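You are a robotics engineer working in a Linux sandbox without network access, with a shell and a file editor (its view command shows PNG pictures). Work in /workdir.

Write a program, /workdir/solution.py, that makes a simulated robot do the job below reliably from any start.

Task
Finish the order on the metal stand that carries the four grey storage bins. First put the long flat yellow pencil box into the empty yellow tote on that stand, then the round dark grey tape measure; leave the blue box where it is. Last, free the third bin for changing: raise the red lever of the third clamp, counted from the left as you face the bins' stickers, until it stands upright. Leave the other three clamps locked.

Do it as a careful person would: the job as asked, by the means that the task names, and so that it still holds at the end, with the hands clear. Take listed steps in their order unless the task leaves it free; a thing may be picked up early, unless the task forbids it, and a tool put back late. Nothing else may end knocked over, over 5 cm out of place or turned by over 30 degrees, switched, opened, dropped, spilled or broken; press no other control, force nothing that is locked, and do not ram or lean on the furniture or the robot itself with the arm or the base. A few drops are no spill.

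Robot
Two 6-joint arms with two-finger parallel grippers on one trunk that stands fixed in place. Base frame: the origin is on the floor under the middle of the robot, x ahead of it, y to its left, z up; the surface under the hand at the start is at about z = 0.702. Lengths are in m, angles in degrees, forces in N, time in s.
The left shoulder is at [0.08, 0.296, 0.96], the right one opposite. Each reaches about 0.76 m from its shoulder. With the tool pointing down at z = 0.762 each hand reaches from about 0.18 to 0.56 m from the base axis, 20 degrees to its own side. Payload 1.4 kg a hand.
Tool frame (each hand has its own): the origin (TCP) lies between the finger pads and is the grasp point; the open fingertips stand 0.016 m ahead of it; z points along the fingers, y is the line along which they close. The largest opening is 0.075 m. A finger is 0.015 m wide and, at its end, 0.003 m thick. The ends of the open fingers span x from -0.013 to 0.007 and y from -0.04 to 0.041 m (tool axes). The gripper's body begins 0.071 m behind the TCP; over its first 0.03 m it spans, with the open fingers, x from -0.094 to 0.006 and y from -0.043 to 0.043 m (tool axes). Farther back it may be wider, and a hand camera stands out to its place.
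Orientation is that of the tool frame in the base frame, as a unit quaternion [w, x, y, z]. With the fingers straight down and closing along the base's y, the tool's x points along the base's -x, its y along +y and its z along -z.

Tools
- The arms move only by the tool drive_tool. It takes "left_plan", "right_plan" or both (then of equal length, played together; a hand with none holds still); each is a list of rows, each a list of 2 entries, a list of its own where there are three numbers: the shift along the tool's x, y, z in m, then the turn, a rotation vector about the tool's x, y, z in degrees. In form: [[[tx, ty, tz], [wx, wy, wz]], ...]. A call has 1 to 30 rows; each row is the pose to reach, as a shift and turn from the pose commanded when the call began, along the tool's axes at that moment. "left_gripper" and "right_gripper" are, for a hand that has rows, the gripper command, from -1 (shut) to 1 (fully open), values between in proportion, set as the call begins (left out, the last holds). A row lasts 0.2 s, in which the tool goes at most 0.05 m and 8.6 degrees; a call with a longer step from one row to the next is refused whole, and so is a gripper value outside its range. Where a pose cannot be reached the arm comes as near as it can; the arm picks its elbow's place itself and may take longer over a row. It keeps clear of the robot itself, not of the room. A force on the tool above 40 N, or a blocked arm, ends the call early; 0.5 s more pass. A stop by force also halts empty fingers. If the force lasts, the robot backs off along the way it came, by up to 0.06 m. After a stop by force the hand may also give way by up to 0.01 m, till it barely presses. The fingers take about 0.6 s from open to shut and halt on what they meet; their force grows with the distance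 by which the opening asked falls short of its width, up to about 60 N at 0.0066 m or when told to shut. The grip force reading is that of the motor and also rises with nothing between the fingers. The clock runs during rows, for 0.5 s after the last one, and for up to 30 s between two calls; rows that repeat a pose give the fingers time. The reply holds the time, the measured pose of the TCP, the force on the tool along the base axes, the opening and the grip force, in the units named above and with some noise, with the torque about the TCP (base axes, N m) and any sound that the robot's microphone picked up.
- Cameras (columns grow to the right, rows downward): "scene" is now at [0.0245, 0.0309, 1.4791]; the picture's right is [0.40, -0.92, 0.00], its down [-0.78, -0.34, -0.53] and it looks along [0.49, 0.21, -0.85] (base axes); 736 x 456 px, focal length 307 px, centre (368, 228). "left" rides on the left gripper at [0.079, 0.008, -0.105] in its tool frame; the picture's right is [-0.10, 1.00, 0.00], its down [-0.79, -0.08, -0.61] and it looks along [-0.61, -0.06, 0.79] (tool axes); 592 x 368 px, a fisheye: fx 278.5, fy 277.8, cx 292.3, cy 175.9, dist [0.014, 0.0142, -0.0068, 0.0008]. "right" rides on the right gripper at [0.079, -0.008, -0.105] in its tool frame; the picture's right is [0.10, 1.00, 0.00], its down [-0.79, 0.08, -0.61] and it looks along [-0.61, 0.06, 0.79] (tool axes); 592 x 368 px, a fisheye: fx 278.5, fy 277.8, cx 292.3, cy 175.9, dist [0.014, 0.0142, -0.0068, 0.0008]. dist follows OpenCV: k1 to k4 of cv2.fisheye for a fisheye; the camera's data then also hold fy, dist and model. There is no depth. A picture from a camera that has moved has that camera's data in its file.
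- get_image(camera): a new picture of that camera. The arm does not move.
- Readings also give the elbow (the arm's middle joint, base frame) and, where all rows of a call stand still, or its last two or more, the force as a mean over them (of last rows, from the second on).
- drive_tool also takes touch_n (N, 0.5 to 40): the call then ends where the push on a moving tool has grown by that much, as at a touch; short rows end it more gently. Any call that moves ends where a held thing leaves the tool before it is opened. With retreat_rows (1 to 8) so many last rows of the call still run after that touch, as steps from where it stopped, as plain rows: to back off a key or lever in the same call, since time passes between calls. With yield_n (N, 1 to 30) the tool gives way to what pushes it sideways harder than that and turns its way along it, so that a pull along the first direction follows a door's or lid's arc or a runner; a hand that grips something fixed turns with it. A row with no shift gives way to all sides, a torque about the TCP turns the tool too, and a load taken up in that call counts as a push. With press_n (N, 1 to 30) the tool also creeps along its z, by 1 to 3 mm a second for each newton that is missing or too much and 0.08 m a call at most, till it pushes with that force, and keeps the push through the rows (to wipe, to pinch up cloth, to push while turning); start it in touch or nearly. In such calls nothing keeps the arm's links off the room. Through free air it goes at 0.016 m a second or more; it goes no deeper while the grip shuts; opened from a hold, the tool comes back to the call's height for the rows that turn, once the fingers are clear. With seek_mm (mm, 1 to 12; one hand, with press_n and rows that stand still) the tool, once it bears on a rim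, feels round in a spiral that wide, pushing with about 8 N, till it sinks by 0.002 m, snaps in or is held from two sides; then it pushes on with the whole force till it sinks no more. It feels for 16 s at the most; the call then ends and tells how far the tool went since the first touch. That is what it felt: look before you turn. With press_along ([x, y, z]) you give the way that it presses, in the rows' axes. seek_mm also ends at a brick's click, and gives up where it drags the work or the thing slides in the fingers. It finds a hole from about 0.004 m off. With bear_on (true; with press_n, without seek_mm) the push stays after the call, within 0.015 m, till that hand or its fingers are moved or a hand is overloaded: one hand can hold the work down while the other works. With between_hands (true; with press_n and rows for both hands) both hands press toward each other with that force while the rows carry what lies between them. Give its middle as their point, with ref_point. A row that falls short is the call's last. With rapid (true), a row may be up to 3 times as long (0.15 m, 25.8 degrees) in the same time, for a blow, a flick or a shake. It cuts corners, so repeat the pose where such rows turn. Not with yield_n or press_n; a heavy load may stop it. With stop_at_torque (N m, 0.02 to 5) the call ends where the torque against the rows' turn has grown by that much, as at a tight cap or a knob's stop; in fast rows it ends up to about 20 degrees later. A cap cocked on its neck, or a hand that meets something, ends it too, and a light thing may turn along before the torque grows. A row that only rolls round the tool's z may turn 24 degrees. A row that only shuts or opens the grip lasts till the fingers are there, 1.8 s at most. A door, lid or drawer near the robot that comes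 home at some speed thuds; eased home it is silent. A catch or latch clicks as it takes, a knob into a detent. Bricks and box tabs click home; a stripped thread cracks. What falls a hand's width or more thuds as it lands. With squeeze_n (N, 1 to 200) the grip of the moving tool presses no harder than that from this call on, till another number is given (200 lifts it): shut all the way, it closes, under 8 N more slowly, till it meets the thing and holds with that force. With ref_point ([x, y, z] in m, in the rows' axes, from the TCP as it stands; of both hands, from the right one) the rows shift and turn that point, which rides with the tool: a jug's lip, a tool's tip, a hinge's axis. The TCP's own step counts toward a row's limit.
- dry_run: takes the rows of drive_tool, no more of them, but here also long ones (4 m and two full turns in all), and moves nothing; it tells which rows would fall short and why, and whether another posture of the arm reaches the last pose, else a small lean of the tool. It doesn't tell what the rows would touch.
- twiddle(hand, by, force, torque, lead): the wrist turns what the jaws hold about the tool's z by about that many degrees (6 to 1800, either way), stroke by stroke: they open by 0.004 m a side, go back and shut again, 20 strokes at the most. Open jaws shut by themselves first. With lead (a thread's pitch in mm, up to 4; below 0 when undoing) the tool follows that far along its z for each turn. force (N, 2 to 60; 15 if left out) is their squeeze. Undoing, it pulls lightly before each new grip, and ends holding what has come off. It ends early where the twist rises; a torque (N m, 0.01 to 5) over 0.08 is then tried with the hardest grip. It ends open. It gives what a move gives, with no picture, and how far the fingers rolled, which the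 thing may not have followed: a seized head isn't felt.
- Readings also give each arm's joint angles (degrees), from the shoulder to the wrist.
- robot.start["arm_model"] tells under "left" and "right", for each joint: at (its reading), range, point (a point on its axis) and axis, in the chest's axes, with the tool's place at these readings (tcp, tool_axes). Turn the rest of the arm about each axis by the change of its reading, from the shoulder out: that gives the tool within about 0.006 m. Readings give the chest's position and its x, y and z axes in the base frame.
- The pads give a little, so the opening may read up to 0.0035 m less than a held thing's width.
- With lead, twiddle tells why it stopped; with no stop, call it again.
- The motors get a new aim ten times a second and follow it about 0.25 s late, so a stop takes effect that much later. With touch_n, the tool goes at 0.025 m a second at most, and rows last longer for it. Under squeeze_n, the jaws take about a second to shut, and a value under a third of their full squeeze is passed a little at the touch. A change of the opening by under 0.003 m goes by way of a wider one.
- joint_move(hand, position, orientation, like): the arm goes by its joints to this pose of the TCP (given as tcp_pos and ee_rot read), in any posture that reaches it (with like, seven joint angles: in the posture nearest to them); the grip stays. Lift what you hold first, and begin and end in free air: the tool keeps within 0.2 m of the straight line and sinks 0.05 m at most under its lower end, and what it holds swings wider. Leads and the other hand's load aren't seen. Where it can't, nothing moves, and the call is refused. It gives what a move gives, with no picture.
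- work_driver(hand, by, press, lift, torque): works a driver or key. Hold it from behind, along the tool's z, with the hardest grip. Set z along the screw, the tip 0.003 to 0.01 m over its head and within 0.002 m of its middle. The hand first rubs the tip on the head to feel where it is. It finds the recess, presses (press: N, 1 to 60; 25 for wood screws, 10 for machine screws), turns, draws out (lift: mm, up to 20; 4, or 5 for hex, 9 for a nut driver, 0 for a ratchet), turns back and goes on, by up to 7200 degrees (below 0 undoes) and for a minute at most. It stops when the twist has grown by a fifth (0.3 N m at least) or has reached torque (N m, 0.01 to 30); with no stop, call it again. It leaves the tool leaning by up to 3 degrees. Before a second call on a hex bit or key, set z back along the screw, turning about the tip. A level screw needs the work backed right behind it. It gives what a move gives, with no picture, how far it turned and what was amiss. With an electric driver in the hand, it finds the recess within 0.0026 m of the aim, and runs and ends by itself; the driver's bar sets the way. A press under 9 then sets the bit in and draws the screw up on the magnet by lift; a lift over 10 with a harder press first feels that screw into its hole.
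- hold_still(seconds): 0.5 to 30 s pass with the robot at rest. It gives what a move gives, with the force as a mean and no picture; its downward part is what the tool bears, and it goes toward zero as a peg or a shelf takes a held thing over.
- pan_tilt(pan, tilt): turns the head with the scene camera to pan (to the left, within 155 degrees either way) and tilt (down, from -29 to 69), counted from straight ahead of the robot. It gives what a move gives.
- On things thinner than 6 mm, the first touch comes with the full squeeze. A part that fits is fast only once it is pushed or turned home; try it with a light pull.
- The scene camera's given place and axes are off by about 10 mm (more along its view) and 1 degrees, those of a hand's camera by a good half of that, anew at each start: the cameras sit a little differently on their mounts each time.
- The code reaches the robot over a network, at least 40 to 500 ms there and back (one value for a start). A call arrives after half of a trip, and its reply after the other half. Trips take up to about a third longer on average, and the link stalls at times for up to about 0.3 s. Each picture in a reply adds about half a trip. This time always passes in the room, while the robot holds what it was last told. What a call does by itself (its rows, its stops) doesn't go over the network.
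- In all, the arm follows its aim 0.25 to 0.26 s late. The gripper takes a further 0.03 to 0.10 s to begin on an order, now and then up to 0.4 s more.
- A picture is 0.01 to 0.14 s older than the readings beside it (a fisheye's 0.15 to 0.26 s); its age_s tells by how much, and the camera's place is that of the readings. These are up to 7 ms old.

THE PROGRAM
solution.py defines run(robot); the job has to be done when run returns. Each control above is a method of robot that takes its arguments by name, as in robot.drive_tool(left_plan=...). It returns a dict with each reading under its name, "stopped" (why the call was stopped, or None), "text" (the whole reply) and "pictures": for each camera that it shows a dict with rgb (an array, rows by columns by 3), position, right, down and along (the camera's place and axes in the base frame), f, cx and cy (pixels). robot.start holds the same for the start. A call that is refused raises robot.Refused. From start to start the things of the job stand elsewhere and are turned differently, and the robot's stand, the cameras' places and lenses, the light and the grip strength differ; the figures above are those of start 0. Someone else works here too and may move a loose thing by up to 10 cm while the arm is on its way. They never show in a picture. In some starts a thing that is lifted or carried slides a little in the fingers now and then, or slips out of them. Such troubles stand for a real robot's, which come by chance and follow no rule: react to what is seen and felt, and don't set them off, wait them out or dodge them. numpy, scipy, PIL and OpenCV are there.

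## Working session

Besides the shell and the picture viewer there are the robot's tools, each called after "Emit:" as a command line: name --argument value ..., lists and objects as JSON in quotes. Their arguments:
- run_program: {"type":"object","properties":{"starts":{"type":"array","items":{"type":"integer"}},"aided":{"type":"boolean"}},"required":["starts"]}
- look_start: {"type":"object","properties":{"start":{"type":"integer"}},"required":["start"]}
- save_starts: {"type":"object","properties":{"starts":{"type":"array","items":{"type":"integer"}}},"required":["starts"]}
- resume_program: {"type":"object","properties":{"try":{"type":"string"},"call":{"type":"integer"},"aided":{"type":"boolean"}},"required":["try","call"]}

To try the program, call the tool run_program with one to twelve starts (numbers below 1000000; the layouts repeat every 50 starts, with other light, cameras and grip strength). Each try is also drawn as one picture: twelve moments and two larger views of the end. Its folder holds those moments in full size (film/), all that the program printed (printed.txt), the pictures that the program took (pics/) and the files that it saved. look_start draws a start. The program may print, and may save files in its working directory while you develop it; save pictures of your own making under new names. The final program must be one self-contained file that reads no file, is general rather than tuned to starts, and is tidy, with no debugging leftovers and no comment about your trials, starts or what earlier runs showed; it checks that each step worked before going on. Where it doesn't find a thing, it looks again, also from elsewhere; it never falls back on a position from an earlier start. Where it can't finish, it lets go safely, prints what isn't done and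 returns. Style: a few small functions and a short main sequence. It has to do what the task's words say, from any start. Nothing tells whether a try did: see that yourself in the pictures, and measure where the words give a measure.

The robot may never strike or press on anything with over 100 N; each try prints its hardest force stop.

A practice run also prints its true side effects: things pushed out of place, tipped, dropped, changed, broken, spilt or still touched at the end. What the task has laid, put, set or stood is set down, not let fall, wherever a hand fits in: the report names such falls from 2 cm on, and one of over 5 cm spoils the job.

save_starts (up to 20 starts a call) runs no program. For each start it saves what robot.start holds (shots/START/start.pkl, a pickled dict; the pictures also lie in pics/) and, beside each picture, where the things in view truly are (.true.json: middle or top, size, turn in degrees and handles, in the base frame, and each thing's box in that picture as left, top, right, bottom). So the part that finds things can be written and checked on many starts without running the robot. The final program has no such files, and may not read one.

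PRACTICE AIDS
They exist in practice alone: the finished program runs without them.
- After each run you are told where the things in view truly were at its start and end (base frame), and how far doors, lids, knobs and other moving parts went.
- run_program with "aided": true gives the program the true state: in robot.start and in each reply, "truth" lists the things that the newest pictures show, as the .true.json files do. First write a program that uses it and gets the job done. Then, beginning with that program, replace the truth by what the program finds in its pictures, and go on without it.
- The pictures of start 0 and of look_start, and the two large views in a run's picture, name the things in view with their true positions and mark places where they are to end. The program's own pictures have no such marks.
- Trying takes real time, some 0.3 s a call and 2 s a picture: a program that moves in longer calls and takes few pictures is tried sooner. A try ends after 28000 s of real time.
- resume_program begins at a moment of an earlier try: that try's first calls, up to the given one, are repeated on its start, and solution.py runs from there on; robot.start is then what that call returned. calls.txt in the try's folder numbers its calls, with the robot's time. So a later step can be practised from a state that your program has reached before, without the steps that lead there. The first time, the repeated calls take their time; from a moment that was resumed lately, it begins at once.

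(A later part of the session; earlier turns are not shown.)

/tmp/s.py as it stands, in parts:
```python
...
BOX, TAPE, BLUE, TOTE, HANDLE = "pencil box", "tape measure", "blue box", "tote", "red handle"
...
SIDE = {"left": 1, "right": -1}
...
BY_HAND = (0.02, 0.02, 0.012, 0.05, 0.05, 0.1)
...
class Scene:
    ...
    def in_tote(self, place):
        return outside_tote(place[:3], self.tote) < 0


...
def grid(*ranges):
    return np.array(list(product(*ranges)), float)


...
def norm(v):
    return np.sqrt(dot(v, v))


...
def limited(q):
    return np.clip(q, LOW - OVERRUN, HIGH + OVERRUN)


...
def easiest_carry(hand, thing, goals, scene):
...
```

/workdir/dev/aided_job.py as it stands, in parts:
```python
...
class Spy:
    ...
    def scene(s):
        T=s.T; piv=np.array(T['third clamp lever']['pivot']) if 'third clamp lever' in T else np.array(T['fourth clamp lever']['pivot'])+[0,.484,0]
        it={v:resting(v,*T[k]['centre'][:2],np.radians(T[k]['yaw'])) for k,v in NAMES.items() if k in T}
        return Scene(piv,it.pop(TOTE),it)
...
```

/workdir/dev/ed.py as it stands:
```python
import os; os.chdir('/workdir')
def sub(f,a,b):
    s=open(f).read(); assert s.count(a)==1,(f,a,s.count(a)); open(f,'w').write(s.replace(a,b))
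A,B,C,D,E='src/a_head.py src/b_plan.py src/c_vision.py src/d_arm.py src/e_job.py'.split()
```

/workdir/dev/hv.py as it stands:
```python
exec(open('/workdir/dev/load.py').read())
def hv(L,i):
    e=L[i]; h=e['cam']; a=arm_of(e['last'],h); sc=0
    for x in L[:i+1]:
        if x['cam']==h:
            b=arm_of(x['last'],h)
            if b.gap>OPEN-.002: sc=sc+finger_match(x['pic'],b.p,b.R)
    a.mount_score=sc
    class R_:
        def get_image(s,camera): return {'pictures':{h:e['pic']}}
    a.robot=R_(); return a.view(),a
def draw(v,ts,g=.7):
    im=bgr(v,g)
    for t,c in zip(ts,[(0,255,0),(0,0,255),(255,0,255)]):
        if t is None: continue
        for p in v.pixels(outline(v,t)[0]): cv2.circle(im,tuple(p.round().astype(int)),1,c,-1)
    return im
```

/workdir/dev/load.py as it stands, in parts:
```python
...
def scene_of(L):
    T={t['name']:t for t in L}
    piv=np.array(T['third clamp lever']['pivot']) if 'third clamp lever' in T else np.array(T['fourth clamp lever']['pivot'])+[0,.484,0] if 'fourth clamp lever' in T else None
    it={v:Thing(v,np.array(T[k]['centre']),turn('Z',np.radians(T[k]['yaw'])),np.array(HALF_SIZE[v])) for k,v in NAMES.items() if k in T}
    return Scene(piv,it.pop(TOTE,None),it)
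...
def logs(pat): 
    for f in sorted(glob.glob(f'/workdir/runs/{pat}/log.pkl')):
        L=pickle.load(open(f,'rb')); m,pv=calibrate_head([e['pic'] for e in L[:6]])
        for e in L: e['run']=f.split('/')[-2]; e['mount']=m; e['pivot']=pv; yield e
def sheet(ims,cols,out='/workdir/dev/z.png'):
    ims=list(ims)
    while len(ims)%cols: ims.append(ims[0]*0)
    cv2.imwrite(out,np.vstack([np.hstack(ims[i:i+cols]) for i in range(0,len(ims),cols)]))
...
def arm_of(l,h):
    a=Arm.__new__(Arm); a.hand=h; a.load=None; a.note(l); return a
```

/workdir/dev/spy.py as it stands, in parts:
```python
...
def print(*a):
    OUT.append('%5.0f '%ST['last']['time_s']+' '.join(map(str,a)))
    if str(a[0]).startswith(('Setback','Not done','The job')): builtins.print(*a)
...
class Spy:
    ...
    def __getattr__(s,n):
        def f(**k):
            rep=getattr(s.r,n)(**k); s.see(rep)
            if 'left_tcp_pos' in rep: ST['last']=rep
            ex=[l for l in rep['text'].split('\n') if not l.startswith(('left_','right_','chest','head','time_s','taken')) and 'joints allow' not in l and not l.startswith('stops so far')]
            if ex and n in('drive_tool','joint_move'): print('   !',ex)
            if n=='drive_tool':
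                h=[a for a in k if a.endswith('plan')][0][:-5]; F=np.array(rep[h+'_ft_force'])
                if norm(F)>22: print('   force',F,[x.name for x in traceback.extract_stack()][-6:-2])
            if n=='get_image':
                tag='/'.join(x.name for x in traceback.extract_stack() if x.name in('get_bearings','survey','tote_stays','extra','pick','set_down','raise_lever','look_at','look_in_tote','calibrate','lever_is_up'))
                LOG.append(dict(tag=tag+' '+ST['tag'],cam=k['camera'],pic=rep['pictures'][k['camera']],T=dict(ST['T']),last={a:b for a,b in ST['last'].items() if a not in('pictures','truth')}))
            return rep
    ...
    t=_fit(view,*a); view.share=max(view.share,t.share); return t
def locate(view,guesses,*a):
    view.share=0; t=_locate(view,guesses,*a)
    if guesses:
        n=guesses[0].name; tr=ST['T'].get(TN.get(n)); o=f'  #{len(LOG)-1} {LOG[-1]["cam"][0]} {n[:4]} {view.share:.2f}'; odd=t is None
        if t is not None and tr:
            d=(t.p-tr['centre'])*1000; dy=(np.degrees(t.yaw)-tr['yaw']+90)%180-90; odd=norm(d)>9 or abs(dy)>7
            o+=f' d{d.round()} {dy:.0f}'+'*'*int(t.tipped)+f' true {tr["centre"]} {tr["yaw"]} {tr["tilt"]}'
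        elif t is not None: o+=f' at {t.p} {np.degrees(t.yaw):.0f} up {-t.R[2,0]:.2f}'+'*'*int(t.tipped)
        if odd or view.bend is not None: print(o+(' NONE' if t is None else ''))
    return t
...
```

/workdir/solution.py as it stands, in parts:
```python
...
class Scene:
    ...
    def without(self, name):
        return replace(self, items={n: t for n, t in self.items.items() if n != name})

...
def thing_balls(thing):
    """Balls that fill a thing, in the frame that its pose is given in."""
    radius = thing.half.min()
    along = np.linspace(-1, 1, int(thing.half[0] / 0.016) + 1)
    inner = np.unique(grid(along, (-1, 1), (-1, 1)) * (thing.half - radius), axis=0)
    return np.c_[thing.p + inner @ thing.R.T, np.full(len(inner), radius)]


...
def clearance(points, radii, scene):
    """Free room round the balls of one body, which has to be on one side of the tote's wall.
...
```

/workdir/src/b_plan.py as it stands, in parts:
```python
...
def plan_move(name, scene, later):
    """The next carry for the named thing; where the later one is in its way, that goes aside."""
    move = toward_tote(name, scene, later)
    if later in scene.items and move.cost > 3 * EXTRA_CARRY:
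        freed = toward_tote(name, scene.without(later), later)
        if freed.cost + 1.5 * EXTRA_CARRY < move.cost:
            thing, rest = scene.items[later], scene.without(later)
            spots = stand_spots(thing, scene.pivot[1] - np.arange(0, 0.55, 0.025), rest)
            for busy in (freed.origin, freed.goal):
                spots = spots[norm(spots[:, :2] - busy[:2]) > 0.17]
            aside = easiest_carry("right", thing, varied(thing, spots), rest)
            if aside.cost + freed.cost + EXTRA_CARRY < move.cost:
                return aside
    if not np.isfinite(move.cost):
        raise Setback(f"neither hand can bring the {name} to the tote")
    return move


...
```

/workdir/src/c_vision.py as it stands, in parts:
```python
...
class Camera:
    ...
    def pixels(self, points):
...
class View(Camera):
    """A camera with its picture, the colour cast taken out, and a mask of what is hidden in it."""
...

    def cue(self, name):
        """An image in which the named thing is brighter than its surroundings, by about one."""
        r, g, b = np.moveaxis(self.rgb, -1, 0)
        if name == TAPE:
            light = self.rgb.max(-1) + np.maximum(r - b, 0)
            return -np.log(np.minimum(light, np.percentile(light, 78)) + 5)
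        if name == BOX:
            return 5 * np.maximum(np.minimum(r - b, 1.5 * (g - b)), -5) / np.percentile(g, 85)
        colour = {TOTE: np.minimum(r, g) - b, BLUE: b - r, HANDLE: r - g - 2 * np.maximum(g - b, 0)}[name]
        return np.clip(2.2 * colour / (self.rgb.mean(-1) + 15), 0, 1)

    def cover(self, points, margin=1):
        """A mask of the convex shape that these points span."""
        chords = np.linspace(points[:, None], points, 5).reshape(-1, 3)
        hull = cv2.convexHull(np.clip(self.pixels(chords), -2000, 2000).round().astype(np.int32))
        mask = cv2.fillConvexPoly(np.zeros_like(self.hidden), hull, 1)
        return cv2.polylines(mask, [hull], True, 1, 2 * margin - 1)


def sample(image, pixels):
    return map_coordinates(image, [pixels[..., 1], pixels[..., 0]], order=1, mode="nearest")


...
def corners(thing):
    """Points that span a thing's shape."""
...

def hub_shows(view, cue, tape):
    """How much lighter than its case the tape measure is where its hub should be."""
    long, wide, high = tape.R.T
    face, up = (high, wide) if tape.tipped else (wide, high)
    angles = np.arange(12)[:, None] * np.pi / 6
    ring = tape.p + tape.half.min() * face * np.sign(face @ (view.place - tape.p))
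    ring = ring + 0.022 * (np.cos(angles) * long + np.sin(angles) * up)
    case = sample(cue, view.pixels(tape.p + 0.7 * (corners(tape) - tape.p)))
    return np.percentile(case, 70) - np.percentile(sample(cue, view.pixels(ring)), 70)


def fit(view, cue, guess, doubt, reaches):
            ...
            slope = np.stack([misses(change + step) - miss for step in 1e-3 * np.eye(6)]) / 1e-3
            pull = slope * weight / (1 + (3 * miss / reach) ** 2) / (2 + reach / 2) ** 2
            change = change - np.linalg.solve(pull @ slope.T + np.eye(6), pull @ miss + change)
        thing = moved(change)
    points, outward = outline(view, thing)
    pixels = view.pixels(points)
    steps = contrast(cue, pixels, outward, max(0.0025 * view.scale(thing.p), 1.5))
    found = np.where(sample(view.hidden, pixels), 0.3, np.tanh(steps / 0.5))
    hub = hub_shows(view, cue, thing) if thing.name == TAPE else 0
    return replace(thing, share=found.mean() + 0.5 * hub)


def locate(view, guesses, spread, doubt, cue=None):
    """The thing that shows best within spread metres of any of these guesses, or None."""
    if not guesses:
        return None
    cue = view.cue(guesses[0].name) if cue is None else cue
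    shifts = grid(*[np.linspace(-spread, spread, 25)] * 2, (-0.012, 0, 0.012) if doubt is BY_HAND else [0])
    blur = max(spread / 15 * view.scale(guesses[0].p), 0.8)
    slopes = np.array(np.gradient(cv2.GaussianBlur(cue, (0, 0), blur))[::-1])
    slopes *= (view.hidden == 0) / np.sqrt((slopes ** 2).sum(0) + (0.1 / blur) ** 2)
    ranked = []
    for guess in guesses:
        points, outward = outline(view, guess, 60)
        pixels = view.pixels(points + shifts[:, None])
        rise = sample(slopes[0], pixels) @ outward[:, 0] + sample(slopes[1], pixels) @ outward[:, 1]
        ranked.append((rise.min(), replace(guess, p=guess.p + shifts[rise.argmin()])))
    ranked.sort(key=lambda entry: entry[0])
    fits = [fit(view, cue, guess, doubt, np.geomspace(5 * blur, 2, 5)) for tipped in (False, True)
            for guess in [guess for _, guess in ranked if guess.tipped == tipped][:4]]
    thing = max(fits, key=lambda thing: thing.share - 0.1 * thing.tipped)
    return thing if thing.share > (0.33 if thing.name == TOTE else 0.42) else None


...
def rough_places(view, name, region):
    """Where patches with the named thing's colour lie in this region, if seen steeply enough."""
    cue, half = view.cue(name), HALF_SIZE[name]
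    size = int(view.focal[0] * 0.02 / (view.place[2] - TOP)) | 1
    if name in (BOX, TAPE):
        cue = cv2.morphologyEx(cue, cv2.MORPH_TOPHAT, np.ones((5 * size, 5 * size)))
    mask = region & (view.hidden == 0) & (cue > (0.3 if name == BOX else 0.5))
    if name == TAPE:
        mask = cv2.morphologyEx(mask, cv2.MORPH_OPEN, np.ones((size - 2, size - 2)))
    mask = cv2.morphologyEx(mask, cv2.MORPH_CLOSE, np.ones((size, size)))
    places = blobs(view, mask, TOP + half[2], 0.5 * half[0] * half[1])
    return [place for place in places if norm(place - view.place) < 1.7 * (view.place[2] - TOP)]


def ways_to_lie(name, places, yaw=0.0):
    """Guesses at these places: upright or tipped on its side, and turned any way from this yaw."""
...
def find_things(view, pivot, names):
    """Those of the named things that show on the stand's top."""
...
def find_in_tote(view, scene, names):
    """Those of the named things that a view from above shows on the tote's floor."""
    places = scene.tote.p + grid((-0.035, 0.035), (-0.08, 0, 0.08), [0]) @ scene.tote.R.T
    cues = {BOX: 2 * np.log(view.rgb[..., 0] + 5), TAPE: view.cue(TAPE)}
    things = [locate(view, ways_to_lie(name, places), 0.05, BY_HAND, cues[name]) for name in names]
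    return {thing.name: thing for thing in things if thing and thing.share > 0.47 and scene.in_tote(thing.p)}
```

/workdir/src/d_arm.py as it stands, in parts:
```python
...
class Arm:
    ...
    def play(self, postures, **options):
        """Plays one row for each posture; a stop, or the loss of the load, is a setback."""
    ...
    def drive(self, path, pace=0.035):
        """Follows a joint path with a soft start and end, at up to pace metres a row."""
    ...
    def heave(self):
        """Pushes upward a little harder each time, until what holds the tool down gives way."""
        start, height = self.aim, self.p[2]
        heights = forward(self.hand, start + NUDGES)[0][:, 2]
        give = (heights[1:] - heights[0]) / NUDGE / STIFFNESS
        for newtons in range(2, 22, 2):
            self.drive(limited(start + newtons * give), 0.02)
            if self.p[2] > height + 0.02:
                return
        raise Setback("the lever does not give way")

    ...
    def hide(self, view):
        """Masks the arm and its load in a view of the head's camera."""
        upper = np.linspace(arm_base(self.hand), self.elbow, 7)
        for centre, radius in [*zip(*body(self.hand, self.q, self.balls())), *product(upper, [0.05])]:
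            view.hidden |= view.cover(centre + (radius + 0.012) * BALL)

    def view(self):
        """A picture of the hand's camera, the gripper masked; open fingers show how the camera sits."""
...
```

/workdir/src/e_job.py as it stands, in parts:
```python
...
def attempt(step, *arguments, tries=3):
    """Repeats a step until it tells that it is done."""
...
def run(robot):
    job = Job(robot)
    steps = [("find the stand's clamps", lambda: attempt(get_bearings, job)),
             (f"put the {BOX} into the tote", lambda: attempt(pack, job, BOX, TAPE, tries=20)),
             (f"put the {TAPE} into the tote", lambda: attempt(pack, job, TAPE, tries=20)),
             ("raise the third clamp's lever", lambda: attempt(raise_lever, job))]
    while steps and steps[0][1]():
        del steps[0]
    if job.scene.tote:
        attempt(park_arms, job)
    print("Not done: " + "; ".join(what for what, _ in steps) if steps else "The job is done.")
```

View /workdir/dev/z.png

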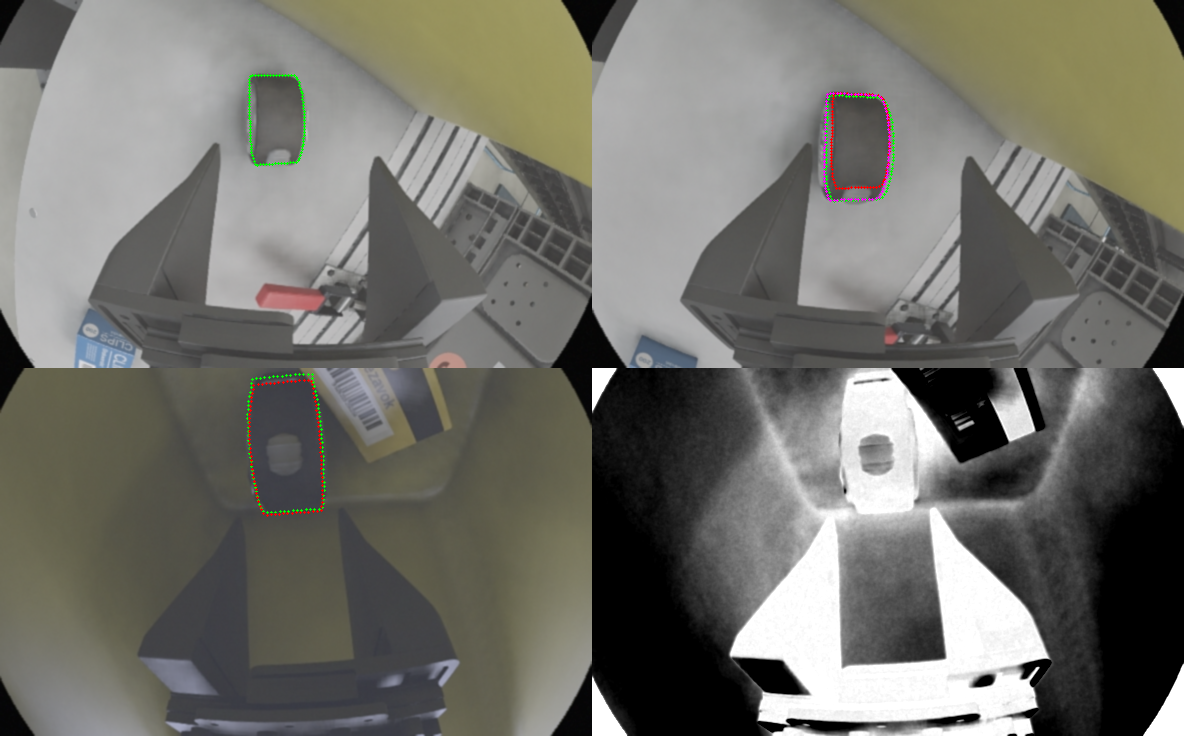

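```bash
cd /workdir && cat > /tmp/e.py <<'E'
exec(open('/workdir/dev/ed.py').read())
sub(D,'''        for newtons in range(2, 22, 2):
            self.drive(limited(start + newtons * give), 0.02)
            if self.p[2] > height + 0.02:''','''        for newtons in range(1, 21):
            self.play(limited(start + newtons * give)[None])
            if self.p[2] > height + 0.028:''')
sub(E,'attempt(raise_lever, job))]','attempt(raise_lever, job, tries=5))]')
sub(C,'''    def cue(self, name):
        """An image in which the named thing is brighter than its surroundings, by about one."""
        r, g, b = np.moveaxis(self.rgb, -1, 0)
''','''    def cue(self, name, in_tote=False):
        """An image in which the named thing is brighter than its surroundings, by about one."""
        r, g, b = np.moveaxis(self.rgb, -1, 0)
        if in_tote:
            return 2 * np.log(r + 5) if name == BOX else self.cue(name) - self.cue(TOTE)
''')
sub(C,'def locate(view, guesses, spread, doubt, cue=None):','def locate(view, guesses, spread, doubt, in_tote=False):')
sub(C,'    cue = view.cue(guesses[0].name) if cue is None else cue\n','    cue = view.cue(guesses[0].name, in_tote)\n')
sub(C,'    ranked = []\n','    ranked = [(0, guesses[0])]\n')
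sub(C,'''    cues = {BOX: 2 * np.log(view.rgb[..., 0] + 5), TAPE: view.cue(TAPE)}
    things = [locate(view, ways_to_lie(name, places), 0.05, BY_HAND, cues[name]) for name in names]
''','''    things = [locate(view, ways_to_lie(name, places), 0.05, BY_HAND, in_tote=True) for name in names]
''')
sub(C,'(cue > (0.3 if name == BOX else 0.5))','(cue > {BOX: 0.3, BLUE: 0.25}.get(name, 0.5))')
E
python3 /tmp/e.py; sed -i 's/def locate(view,guesses,\*a):/def locate(view,guesses,*a,**k):/; s/t=_locate(view,guesses,\*a)/t=_locate(view,guesses,*a,**k)/' dev/spy.py
cat > /tmp/b.py <<'E'
exec(open('/workdir/dev/hv.py').read())
from multiprocessing import Pool
def inner(v,t):
    m=v.cover(t.p+0.85*(corners(t)-t.p))>0; c=v.cue(TAPE)[m]
    return 'yellow %.2f spread %.2f'%((v.cue(TOTE)[m]>.4).mean(), np.percentile(c,90)-np.percentile(c,35))
def one(d):
    L=list(logs(d)); out=[]
    for i,e in enumerate(L):
        if e['cam']=='scene': continue
        S=scene_of(e['T'].values())
        if e['tag'].startswith('set_down '):
            n=e['tag'][9:]; t=S.items[n]
            if not S.in_tote(t.p): continue
            v,a=hv(L,i); g=replace(t,p=t.p+[.01,-.01,0]); r=[locate(v,[g],.04,BY_HAND,k) for k in (False,True)]
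            out.append(f'close {n} {d} {i} '+' | '.join('NONE' if x is None else f'{x.share:.2f} {((x.p-t.p)*1000).round()}' for x in r))
        elif 'look_at' in e['tag']:
            v,a=hv(L,i)
            if norm((v.place-S.tote.p)[:2])>.1: continue
            f=find_in_tote(v,S,[TAPE]).get(TAPE)
            out.append(f'look {"IN " if S.in_tote(S.items[TAPE].p) else "out"} {d} {i} '+('NONE' if not f else f'{f.share:.2f} {inner(v,f)} {((f.p-S.items[TAPE].p)*1000).round()}'))
    return out
ds=[f.split('/')[-2] for f in sorted(glob.glob('/workdir/runs/01[4-9]*/log.pkl'))]
with Pool(4) as p: print('\n'.join(sorted(sum(p.map(one,ds),[]))))
E
nproc; time OMP_NUM_THREADS=1 OPENBLAS_NUM_THREADS=1 python3 /tmp/b.py
```

```text
2
close pencil box 016_start0 20 0.61 [10. -1. -5.] | 0.64 [10. -2. -6.]
close pencil box 016_start1 16 0.78 [ 2. -1.  0.] | 0.74 [ 2. -1. -0.]
close pencil box 016_start15 16 0.67 [-1.  0. -5.] | 0.65 [ 0.  0. -5.]
close pencil box 016_start17 17 0.72 [-7.  2. -3.] | 0.71 [-5.  1. -4.]
close pencil box 016_start18 16 0.61 [-3. 10. -7.] | 0.67 [ 0. 14. -7.]
close pencil box 016_start20 16 0.71 [ 7.  2. -2.] | 0.69 [ 9.  2. -2.]
close pencil box 016_start21 33 0.66 [ 1. -0. -3.] | 0.64 [ 1. -0. -4.]
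close pencil box 016_start22 16 0.73 [-1. -5.  1.] | 0.68 [-1. -5.  1.]
close pencil box 016_start23 16 0.74 [-1. -1. -1.] | 0.71 [-1. -1. -1.]
close pencil box 016_start24 11 0.70 [ 9. 18.  9.] | 0.63 [ 9. 17.  9.]
close pencil box 016_start25 16 0.73 [-3.  3. -6.] | 0.73 [-1.  1. -7.]
close pencil box 016_start5 16 0.74 [-1. -1. -2.] | 0.63 [39. -6. -3.]
close pencil box 017_start20 18 0.72 [ 7.  0. -1.] | 0.67 [ 7.  0. -1.]
close pencil box 017_start26 30 0.67 [-1. -4. -2.] | 0.65 [-0. -4. -2.]
close pencil box 017_start27 23 0.68 [  7. -13.   2.] | 0.66 [  8. -14.   2.]
close pencil box 017_start28 13 0.68 [-0.  6.  3.] | 0.68 [12.  2.  2.]
close pencil box 017_start29 21 0.74 [-6.  1. -3.] | 0.74 [  6. -10.  -3.]
close pencil box 017_start52 23 0.63 [ 2. -7.  1.] | 0.65 [ 3. -8.  0.]
close pencil box 017_start57 18 0.74 [ -7.   2. -10.] | 0.74 [ -7.   1. -10.]
close pencil box 017_start60 18 0.67 [ 1. -7.  0.] | 0.67 [ 1. -7.  1.]
close pencil box 017_start62 23 0.66 [ 4.  2. -3.] | 0.63 [ 3.  1. -3.]
close pencil box 017_start69 16 0.74 [19. -8.  8.] | 0.79 [23. -8.  8.]
close pencil box 019_start35 28 0.63 [16. -8.  7.] | 0.64 [14. -7.  6.]
close pencil box 019_start37 11 0.65 [ 1.  2. -1.] | 0.63 [ 1.  2. -1.]
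close pencil box 019_start38 16 0.58 [9. 1. 2.] | 0.68 [22.  4.  2.]
close tape measure 016_start0 35 0.79 [ 2. -1. -0.] | 0.89 [ 2. -1.  1.]
close tape measure 016_start1 25 0.66 [ 0. -3. -0.] | 0.86 [-0. -2.  0.]
close tape measure 016_start15 41 0.63 [-6.  2.  1.] | 0.80 [-6.  2. 10.]
close tape measure 016_start17 32 0.79 [-2.  8.  2.] | 0.91 [-2.  8.  2.]
close tape measure 016_start18 31 0.71 [-0. -2. -8.] | 0.83 [-0. -2. -7.]
close tape measure 016_start21 56 0.60 [-1. -4.  4.] | 0.75 [-1. -4.  6.]
close tape measure 016_start22 49 0.83 [-2.  4.  1.] | 0.96 [-2.  4.  2.]
close tape measure 016_start23 25 0.70 [-5.  3. -1.] | 0.86 [-5.  3. -0.]
close tape measure 016_start24 20 0.60 [-3. 12. -2.] | 0.74 [-2. 12. -1.]
close tape measure 016_start25 31 0.78 [-2.  6. -2.] | 0.91 [-3.  6. -1.]
close tape measure 016_start5 31 0.66 [-5.  2. -3.] | 0.74 [-5.  2. -0.]
close tape measure 017_start20 30 0.78 [-0.  2.  2.] | 0.88 [0. 2. 2.]
close tape measure 017_start26 48 0.76 [-1.  7. -2.] | 0.86 [-1.  7. -1.]
close tape measure 017_start27 41 0.60 [ 2. -2.  3.] | 0.79 [ 3. -3.  8.]
close tape measure 017_start28 41 0.70 [-1. -7.  2.] | 0.84 [-1. -7.  5.]
close tape measure 017_start29 44 0.72 [-5.  7. -2.] | 0.82 [-5.  7. -0.]
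close tape measure 017_start52 41 0.74 [-1.  1. -2.] | 0.88 [-1.  1. -2.]
close tape measure 017_start57 30 0.58 [-0.  2. -6.] | 0.85 [-1.  1. -5.]
close tape measure 017_start60 30 NONE | 0.51 [ -6. -13.   8.]
close tape measure 017_start62 41 0.65 [-1.  5. -1.] | 0.77 [-1.  5. -1.]
close tape measure 017_start69 34 0.77 [ 3. -6.  2.] | 0.88 [ 3. -6.  3.]
close tape measure 019_start35 66 0.66 [ 4. -3.  3.] | 0.81 [ 4. -3.  3.]
close tape measure 019_start37 20 NONE | NONE
close tape measure 019_start38 35 0.74 [-4.  1. -5.] | 0.84 [-4.  1. -4.]
look IN  016_start0 38 0.88 yellow 0.00 spread 0.25 [ 2. -3. -4.]
look IN  016_start1 28 0.75 yellow 0.00 spread 0.23 [ 2. -9. -5.]
look IN  016_start15 44 0.91 yellow 0.00 spread 0.28 [-11.   8. -14.]
look IN  016_start17 35 0.70 yellow 0.00 spread 0.33 [-19.  -1.   7.]
look IN  016_start18 34 0.97 yellow 0.00 spread 0.30 [-22.  -9.  -5.]
look IN  016_start21 59 0.87 yellow 0.00 spread 0.39 [  5. -23.   7.]
look IN  016_start22 52 0.75 yellow 0.00 spread 0.26 [ 4.  1. 10.]
look IN  016_start23 28 0.96 yellow 0.00 spread 0.31 [-6. -8.  4.]
look IN  016_start24 23 0.85 yellow 0.00 spread 0.21 [-4. 25.  1.]
look IN  016_start25 34 0.98 yellow 0.00 spread 0.34 [-15.   4.   2.]
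look IN  016_start5 34 0.95 yellow 0.00 spread 0.33 [-6. -1. -8.]
look IN  019_start37 24 0.91 yellow 0.00 spread 0.25 [ -0.   2. -17.]
look out 017_start20 23 NONE
look out 017_start20 7 NONE
look out 017_start26 35 0.56 yellow 0.43 spread 0.29 [171. 401.  11.]
look out 017_start26 7 NONE
look out 017_start27 28 NONE
look out 017_start27 7 NONE
look out 017_start28 18 0.51 yellow 0.18 spread 0.65 [ 18. 189.  17.]
look out 017_start28 7 NONE
look out 017_start29 26 0.73 yellow 0.31 spread 0.40 [ 20. 382. -11.]
look out 017_start29 7 NONE
look out 017_start52 28 NONE
look out 017_start52 7 NONE
look out 017_start57 23 0.57 yellow 0.49 spread 0.39 [ 69. 307. -32.]
look out 017_start57 7 NONE
look out 017_start60 23 0.56 yellow 0.38 spread 0.23 [ 64. 213. -17.]
look out 017_start60 7 NONE
look out 017_start62 28 0.60 yellow 0.51 spread 0.62 [ -7. 709. -14.]
look out 017_start62 7 NONE
look out 017_start69 21 NONE
look out 017_start69 7 NONE
look out 019_start35 13 NONE
look out 019_start35 22 NONE
look out 019_start35 32 0.49 yellow 0.36 spread 0.36 [173. 467.   0.]
look out 019_start35 38 0.56 yellow 0.44 spread 0.18 [141. 407.  13.]
look out 019_start35 46 0.48 yellow 0.33 spread 0.35 [172. 467.   0.]
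look out 019_start35 53 0.90 yellow 0.59 spread 0.64 [242. 392.  16.]
real	2m51.185s
user	4m40.643s
sys	0m8.042s
```

```bash
cd /workdir && cat > /tmp/e.py <<'E'
exec(open('/workdir/dev/ed.py').read())
sub(C,'def cue(self, name, in_tote=False):','def cue(self, name):')
sub(C,'''        if in_tote:
            return 2 * np.log(r + 5) if name == BOX else self.cue(name) - self.cue(TOTE)
''','')
sub(C,'def locate(view, guesses, spread, doubt, in_tote=False):','def locate(view, guesses, spread, doubt, cue=None):')
sub(C,'    cue = view.cue(guesses[0].name, in_tote)\n','    cue = view.cue(guesses[0].name) if cue is None else cue\n')
sub(C,'''    things = [locate(view, ways_to_lie(name, places), 0.05, BY_HAND, in_tote=True) for name in names]
''','''    cues = {BOX: 2 * np.log(view.rgb[..., 0] + 5), TAPE: view.cue(TAPE)}
    things = [locate(view, ways_to_lie(name, places), 0.05, BY_HAND, cues[name]) for name in names]
''')
sub(C,'''def hub_shows(view, cue, tape):
    """How much lighter than its case the tape measure is where its hub should be."""
''','''def tape_likeness(view, cue, tape):
    """What speaks for a tape measure within this outline (a light hub) less what does not (yellow)."""
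''')
sub(C,'''    return np.percentile(case, 70) - np.percentile(sample(cue, view.pixels(ring)), 70)
''','''    hub = np.percentile(case, 70) - np.percentile(sample(cue, view.pixels(ring)), 70)
    inside = view.cover(tape.p + 0.8 * (corners(tape) - tape.p))
    yellow = inside & (view.hidden == 0) & (view.cue(TOTE) > 0.4)
    return 0.5 * hub - 2 * yellow.sum() / (inside.sum() + 1)
''')
sub(C,'''    hub = hub_shows(view, cue, thing) if thing.name == TAPE else 0
    return replace(thing, share=found.mean() + 0.5 * hub)
''','''    return replace(thing, share=found.mean() + (tape_likeness(view, cue, thing) if thing.name == TAPE else 0))
''')
E
python3 /tmp/e.py
cat > dev/regress.py <<'E'
exec(open('/workdir/dev/hv.py').read())
from multiprocessing import Pool
def one(d):
    L=list(logs(d)); out=[]; prev=None; lastT=None
    for i,e in enumerate(L):
        S=scene_of(e['T'].values())
        if e['cam']=='scene':
            if not e['tag'].startswith('survey '): continue
            v=View(e['pic'],e['mount'])
            for h in SIDE: arm_of(e['last'],h).hide(v)
            names=[TOTE]+[n for n in (BLUE,BOX,TAPE) if not S.in_tote(S.items[n].p)]
            if len(names)==2: continue
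            f=find_things(v,e['pivot'],names)
            for n in names[1:]:
                t=f.get(n); out.append(('head '+n,d,i,t.share if t else 0,norm(t.p-S.items[n].p) if t else 9))
        elif 'look_at' in e['tag']:
            v,a=hv(L,i)
            if norm((v.place-S.tote.p)[:2])>.1: continue
            t=find_in_tote(v,S,[TAPE]).get(TAPE); inn=S.in_tote(S.items[TAPE].p)
            out.append(('look '+str(inn),d,i,t.share if t else 0,norm(t.p-S.items[TAPE].p) if t else 9*inn))
        elif e['tag'].startswith('pick '):
            n=e['tag'][5:]; t=S.items[n]; v,a=hv(L,i)
            if L[i-1]['tag']!=e['tag']: prev=locate(v,ways_to_lie(n,[t.p],t.yaw),.045,BY_HAND)
            elif prev:
                s=locate(v,[prev],.015,BY_HAND); out.append(('second '+n,d,i,s.share if s else 0,norm(s.p-prev.p) if s else 9))
    return out
ds=[f.split('/')[-2] for f in sorted(glob.glob(f'/workdir/runs/{sys.argv[1]}/log.pkl'))]
with Pool(2) as p: R=sum(p.map(one,ds,1),[])
for k in sorted({r[0] for r in R}):
    r=[x for x in R if x[0]==k]; print(k,len(r),'share',np.percentile([x[3] for x in r],[0,5,50,100]),'err',np.percentile([x[4] for x in r],[50,90,100]))
    for x in sorted(r,key=lambda x:-x[4])[:3]+sorted(r,key=lambda x:x[3])[:2]: print('     ',x[1],x[2],'%.2f %.3f'%x[3:])
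E
time OMP_NUM_THREADS=1 OPENBLAS_NUM_THREADS=1 python3 dev/regress.py '01[6-9]*'
```

```text
head blue box 158 share [0.    0.    0.641 0.842] err [0.002 0.003 9.   ]
      019_start35 11 0.00 9.000
      019_start35 12 0.00 9.000
      019_start35 20 0.00 9.000
      019_start35 11 0.00 9.000
      019_start35 12 0.00 9.000
head pencil box 63 share [0.581 0.73  0.86  0.949] err [0.002 0.003 0.005]
      017_start57 13 0.88 0.005
      017_start26 21 0.86 0.003
      017_start52 8 0.90 0.003
      016_start17 6 0.58 0.002
      016_start21 23 0.68 0.001
head tape measure 158 share [0.566 0.635 0.826 1.009] err [0.003 0.004 0.459]
      016_start15 32 0.57 0.459
      016_start21 35 0.73 0.005
      016_start21 23 0.73 0.005
      016_start15 32 0.57 0.459
      017_start26 21 0.62 0.002
look False 26 share [0. 0. 0. 0.] err [0. 0. 0.]
      017_start20 7 0.00 0.000
      017_start20 23 0.00 0.000
      017_start26 7 0.00 0.000
      017_start20 7 0.00 0.000
      017_start20 23 0.00 0.000
look True 12 share [0.472 0.552 0.703 0.858] err [0.018 0.025 0.026]
      016_start24 23 0.67 0.026
      016_start21 59 0.69 0.025
      016_start17 35 0.67 0.025
      016_start1 28 0.47 0.019
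      016_start22 52 0.62 0.008
second pencil box 52 share [0.686 0.703 0.754 0.825] err [0.003 0.006 0.013]
      017_start26 15 0.75 0.013
      016_start20 8 0.70 0.010
      017_start60 15 0.75 0.007
      019_start37 8 0.69 0.002
      016_start18 13 0.70 0.006
second tape measure 73 share [0.513 0.639 0.778 0.993] err [0.002 0.005 0.016]
      017_start26 10 0.78 0.016
      019_start35 8 0.90 0.013
      017_start60 27 0.66 0.010
      017_start28 22 0.51 0.007
      016_start22 46 0.57 0.002
real	7m38.639s
user	13m36.430s
sys	0m22.351s
```

```bash
cd /workdir && cat > /tmp/b.py <<'E'
exec(open('/workdir/dev/hv.py').read())
_f=fit
def fit(*a):
    t=_f(*a); print('   fit',t.name,t.p,round(t.share,2)); return t
_r=rough_places
def rough_places(*a):
    r=_r(*a); print('rough',a[1],r); return r
ims=[]
for d,i,n in (('019_start35',11,BLUE),('016_start15',32,TAPE)):
    e=list(logs(d))[i]; S=scene_of(e['T'].values()); v=View(e['pic'],e['mount'])
    for h in SIDE: arm_of(e['last'],h).hide(v)
    f=find_things(v,e['pivot'],[TOTE,BLUE]+[TAPE]*(n==TAPE)); print(S.items[n].p, np.percentile(v.cue(n)[v.cover(corners(S.items[n]))>0],[10,25,50,75,90]))
    ims.append(draw(v,[S.items[n],f.get(n)]))
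sheet(ims,1)
E
python3 /tmp/b.py | grep -v "fit tote"
```

```text
rough tote [array([0.538, 0.152, 0.822])]
rough blue box [array([ 0.51 , -0.252,  0.724])]
   fit blue box [ 0.522 -0.268  0.724] 0.39
   fit blue box [ 0.522 -0.268  0.724] 0.39
   fit blue box [ 0.522 -0.268  0.725] 0.39
   fit blue box [ 0.522 -0.268  0.724] 0.39
[ 0.52  -0.267  0.724] [0.077 0.16  0.239 0.306 0.414]
rough tote [array([0.474, 0.256, 0.822])]
rough blue box [array([ 0.552, -0.374,  0.724])]
   fit blue box [ 0.555 -0.372  0.724] 0.7
   fit blue box [ 0.555 -0.372  0.724] 0.7
   fit blue box [ 0.555 -0.372  0.724] 0.7
   fit blue box [ 0.57  -0.358  0.724] 0.39
rough tape measure [array([0.621, 0.682, 0.735])]
   fit tape measure [0.639 0.706 0.735] 0.57
   fit tape measure [0.638 0.705 0.735] 0.56
   fit tape measure [0.646 0.692 0.736] 0.56
   fit tape measure [0.646 0.692 0.736] 0.56
   fit tape measure [0.654 0.709 0.718] 0.51
   fit tape measure [0.656 0.699 0.718] 0.56
   fit tape measure [0.653 0.708 0.718] 0.49
   fit tape measure [0.655 0.713 0.718] 0.55
[0.423 0.433 1.035] [-4.913 -4.348 -4.101 -3.996 -3.875]
```

View /workdir/dev/z.png

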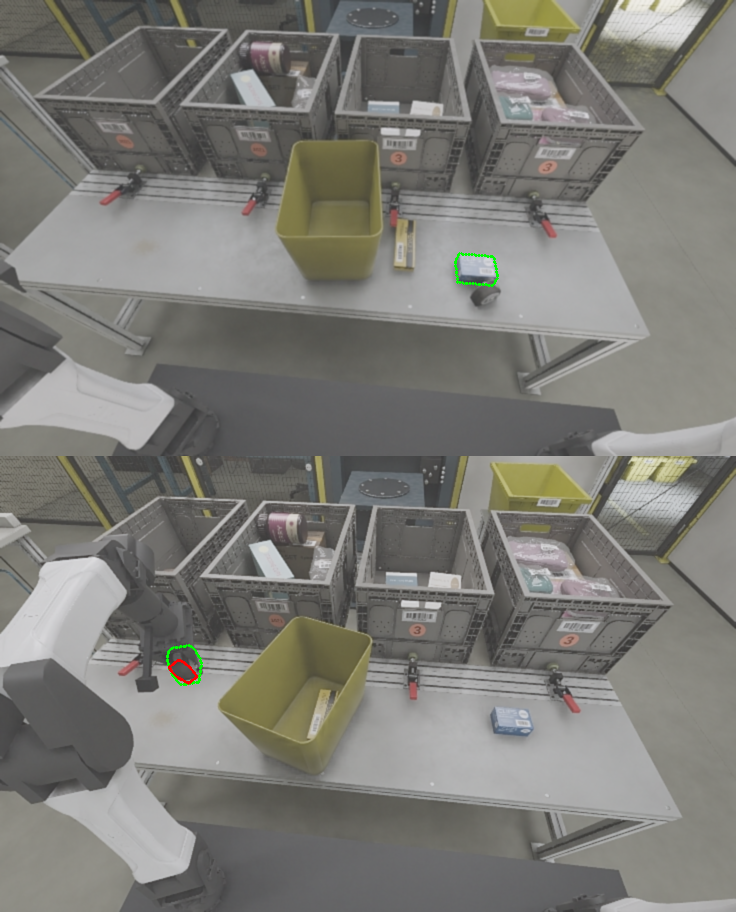

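```bash
cd /workdir && cat > /tmp/e.py <<'E'
exec(open('/workdir/dev/ed.py').read())
sub(C,'(cue > {BOX: 0.3, BLUE: 0.25}.get(name, 0.5))','(cue > (0.3 if name == BOX else 0.5))')
sub(C,'''        colour = {TOTE: np.minimum(r, g) - b, BLUE: b - r, HANDLE: r - g - 2 * np.maximum(g - b, 0)}[name]
        return np.clip(2.2 * colour /''','''        colours = {TOTE: np.minimum(r, g) - b, BLUE: 2.5 * (b - r), HANDLE: r - g - 2 * np.maximum(g - b, 0)}
        return np.clip(2.2 * colours[name] /''')
sub(C,'BOX: 2 * np.log(view.rgb[..., 0] + 5)','BOX: 1.5 * np.log(view.rgb[..., 0] + 5)')
sub(C,' and thing.share > 0.47','')
sub(B,'''            aside = easiest_carry(''','''            spots[:, 5] += sum(norm(spots[:, :2] - other.p[:2]) < 0.12 for other in rest.items.values())
            aside = easiest_carry(''')
E
python3 /tmp/e.py
cat > /tmp/b.py <<'E'
exec(open('/workdir/dev/hv.py').read())
from multiprocessing import Pool
def one(d):
    L=list(logs(d)); out=[]; k=0
    for i,e in enumerate(L):
        S=scene_of(e['T'].values())
        if e['cam']=='scene':
            if not e['tag'].startswith('survey ') or k>1: continue
            k+=1
            v=View(e['pic'],e['mount'])
            for h in SIDE: arm_of(e['last'],h).hide(v)
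            t=find_things(v,e['pivot'],[BLUE]).get(BLUE); out.append(('blue',d,i,t.share if t else 0,norm(t.p-S.items[BLUE].p) if t else 9))
            m=v.cover(e['pivot']+grid((-.35,-.12),(-.6,.8),[-.028]))>0
            out.append(('bg',d,i,0,np.percentile(v.cue(BLUE)[m],90)))
        elif 'look_at' in e['tag'] and d>'016':
            v,a=hv(L,i)
            if norm((v.place-S.tote.p)[:2])>.1: continue
            t=find_in_tote(v,S,[BOX]).get(BOX); inn=S.in_tote(S.items[BOX].p)
            out.append(('look '+str(inn),d,i,t.share if t else 0,norm(t.p-S.items[BOX].p) if t else 9*inn))
    return out
ds=[f.split('/')[-2] for f in sorted(glob.glob(f'/workdir/runs/01[1-9]*/log.pkl'))]
with Pool(2) as p: R=sum(p.map(one,ds,1),[])
for k in sorted({r[0] for r in R}):
    r=[x for x in R if x[0]==k]; print(k,len(r),'share',np.percentile([x[3] for x in r],[0,5,50,100]),'err',np.percentile([x[4] for x in r],[50,90,100]))
    for x in sorted(r,key=lambda x:-x[4])[:3]+sorted(r,key=lambda x:x[3])[:2]: print('     ',x[1],x[2],'%.2f %.3f'%x[3:])
E
time OMP_NUM_THREADS=1 OPENBLAS_NUM_THREADS=1 python3 /tmp/b.py
```

```text
bg 56 share [0. 0. 0. 0.] err [0.056 0.073 0.117]
      016_start17 7 0.00 0.117
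      016_start17 6 0.00 0.103
      016_start25 11 0.00 0.089
      013_start10 6 0.00 0.053
      013_start10 10 0.00 0.051
blue 56 share [0.708 0.759 0.907 0.933] err [0.002 0.003 0.003]
      017_start69 11 0.76 0.003
      016_start23 6 0.93 0.003
      016_start23 11 0.93 0.003
      019_start35 11 0.71 0.002
      017_start69 8 0.75 0.003
look False 12 share [0. 0. 0. 0.] err [0. 0. 0.]
      017_start20 7 0.00 0.000
      017_start26 7 0.00 0.000
      017_start27 7 0.00 0.000
      017_start20 7 0.00 0.000
      017_start26 7 0.00 0.000
look True 26 share [0.704 0.72  0.831 0.913] err [0.018 0.023 0.029]
      017_start69 21 0.80 0.029
      017_start27 28 0.87 0.026
      016_start18 34 0.84 0.023
      017_start26 35 0.70 0.007
      017_start28 18 0.71 0.018
real	2m8.090s
user	3m24.897s
sys	0m4.195s
```

```bash
cd /workdir && cat > dev/moved.py <<'E'

_plan2=plan_move
FAKED=set()
def plan_move(name,scene,later):
    if name not in FAKED:
        FAKED.add(name); t=scene.items[name]; rng=np.random.default_rng(int(abs(t.p[0])*1e5))
        for _ in range(30):
            a=rng.uniform(0,6.28); d=rng.uniform(.03,.1)*np.array([np.cos(a),np.sin(a),0]); u=replace(t,p=t.p+d)
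            b=thing_balls(u)
            if clearance(b[:,:3],b[:,3],scene.without(name)).min()>.02 and not scene.in_tote(u.p):
                scene.items[name]=u; print('FAKE',name,d); break
    return _plan2(name,scene,later)
E
cat src/[a-e]_*.py dev/spy.py dev/moved.py > solution.py
```

```text
(no output)
```

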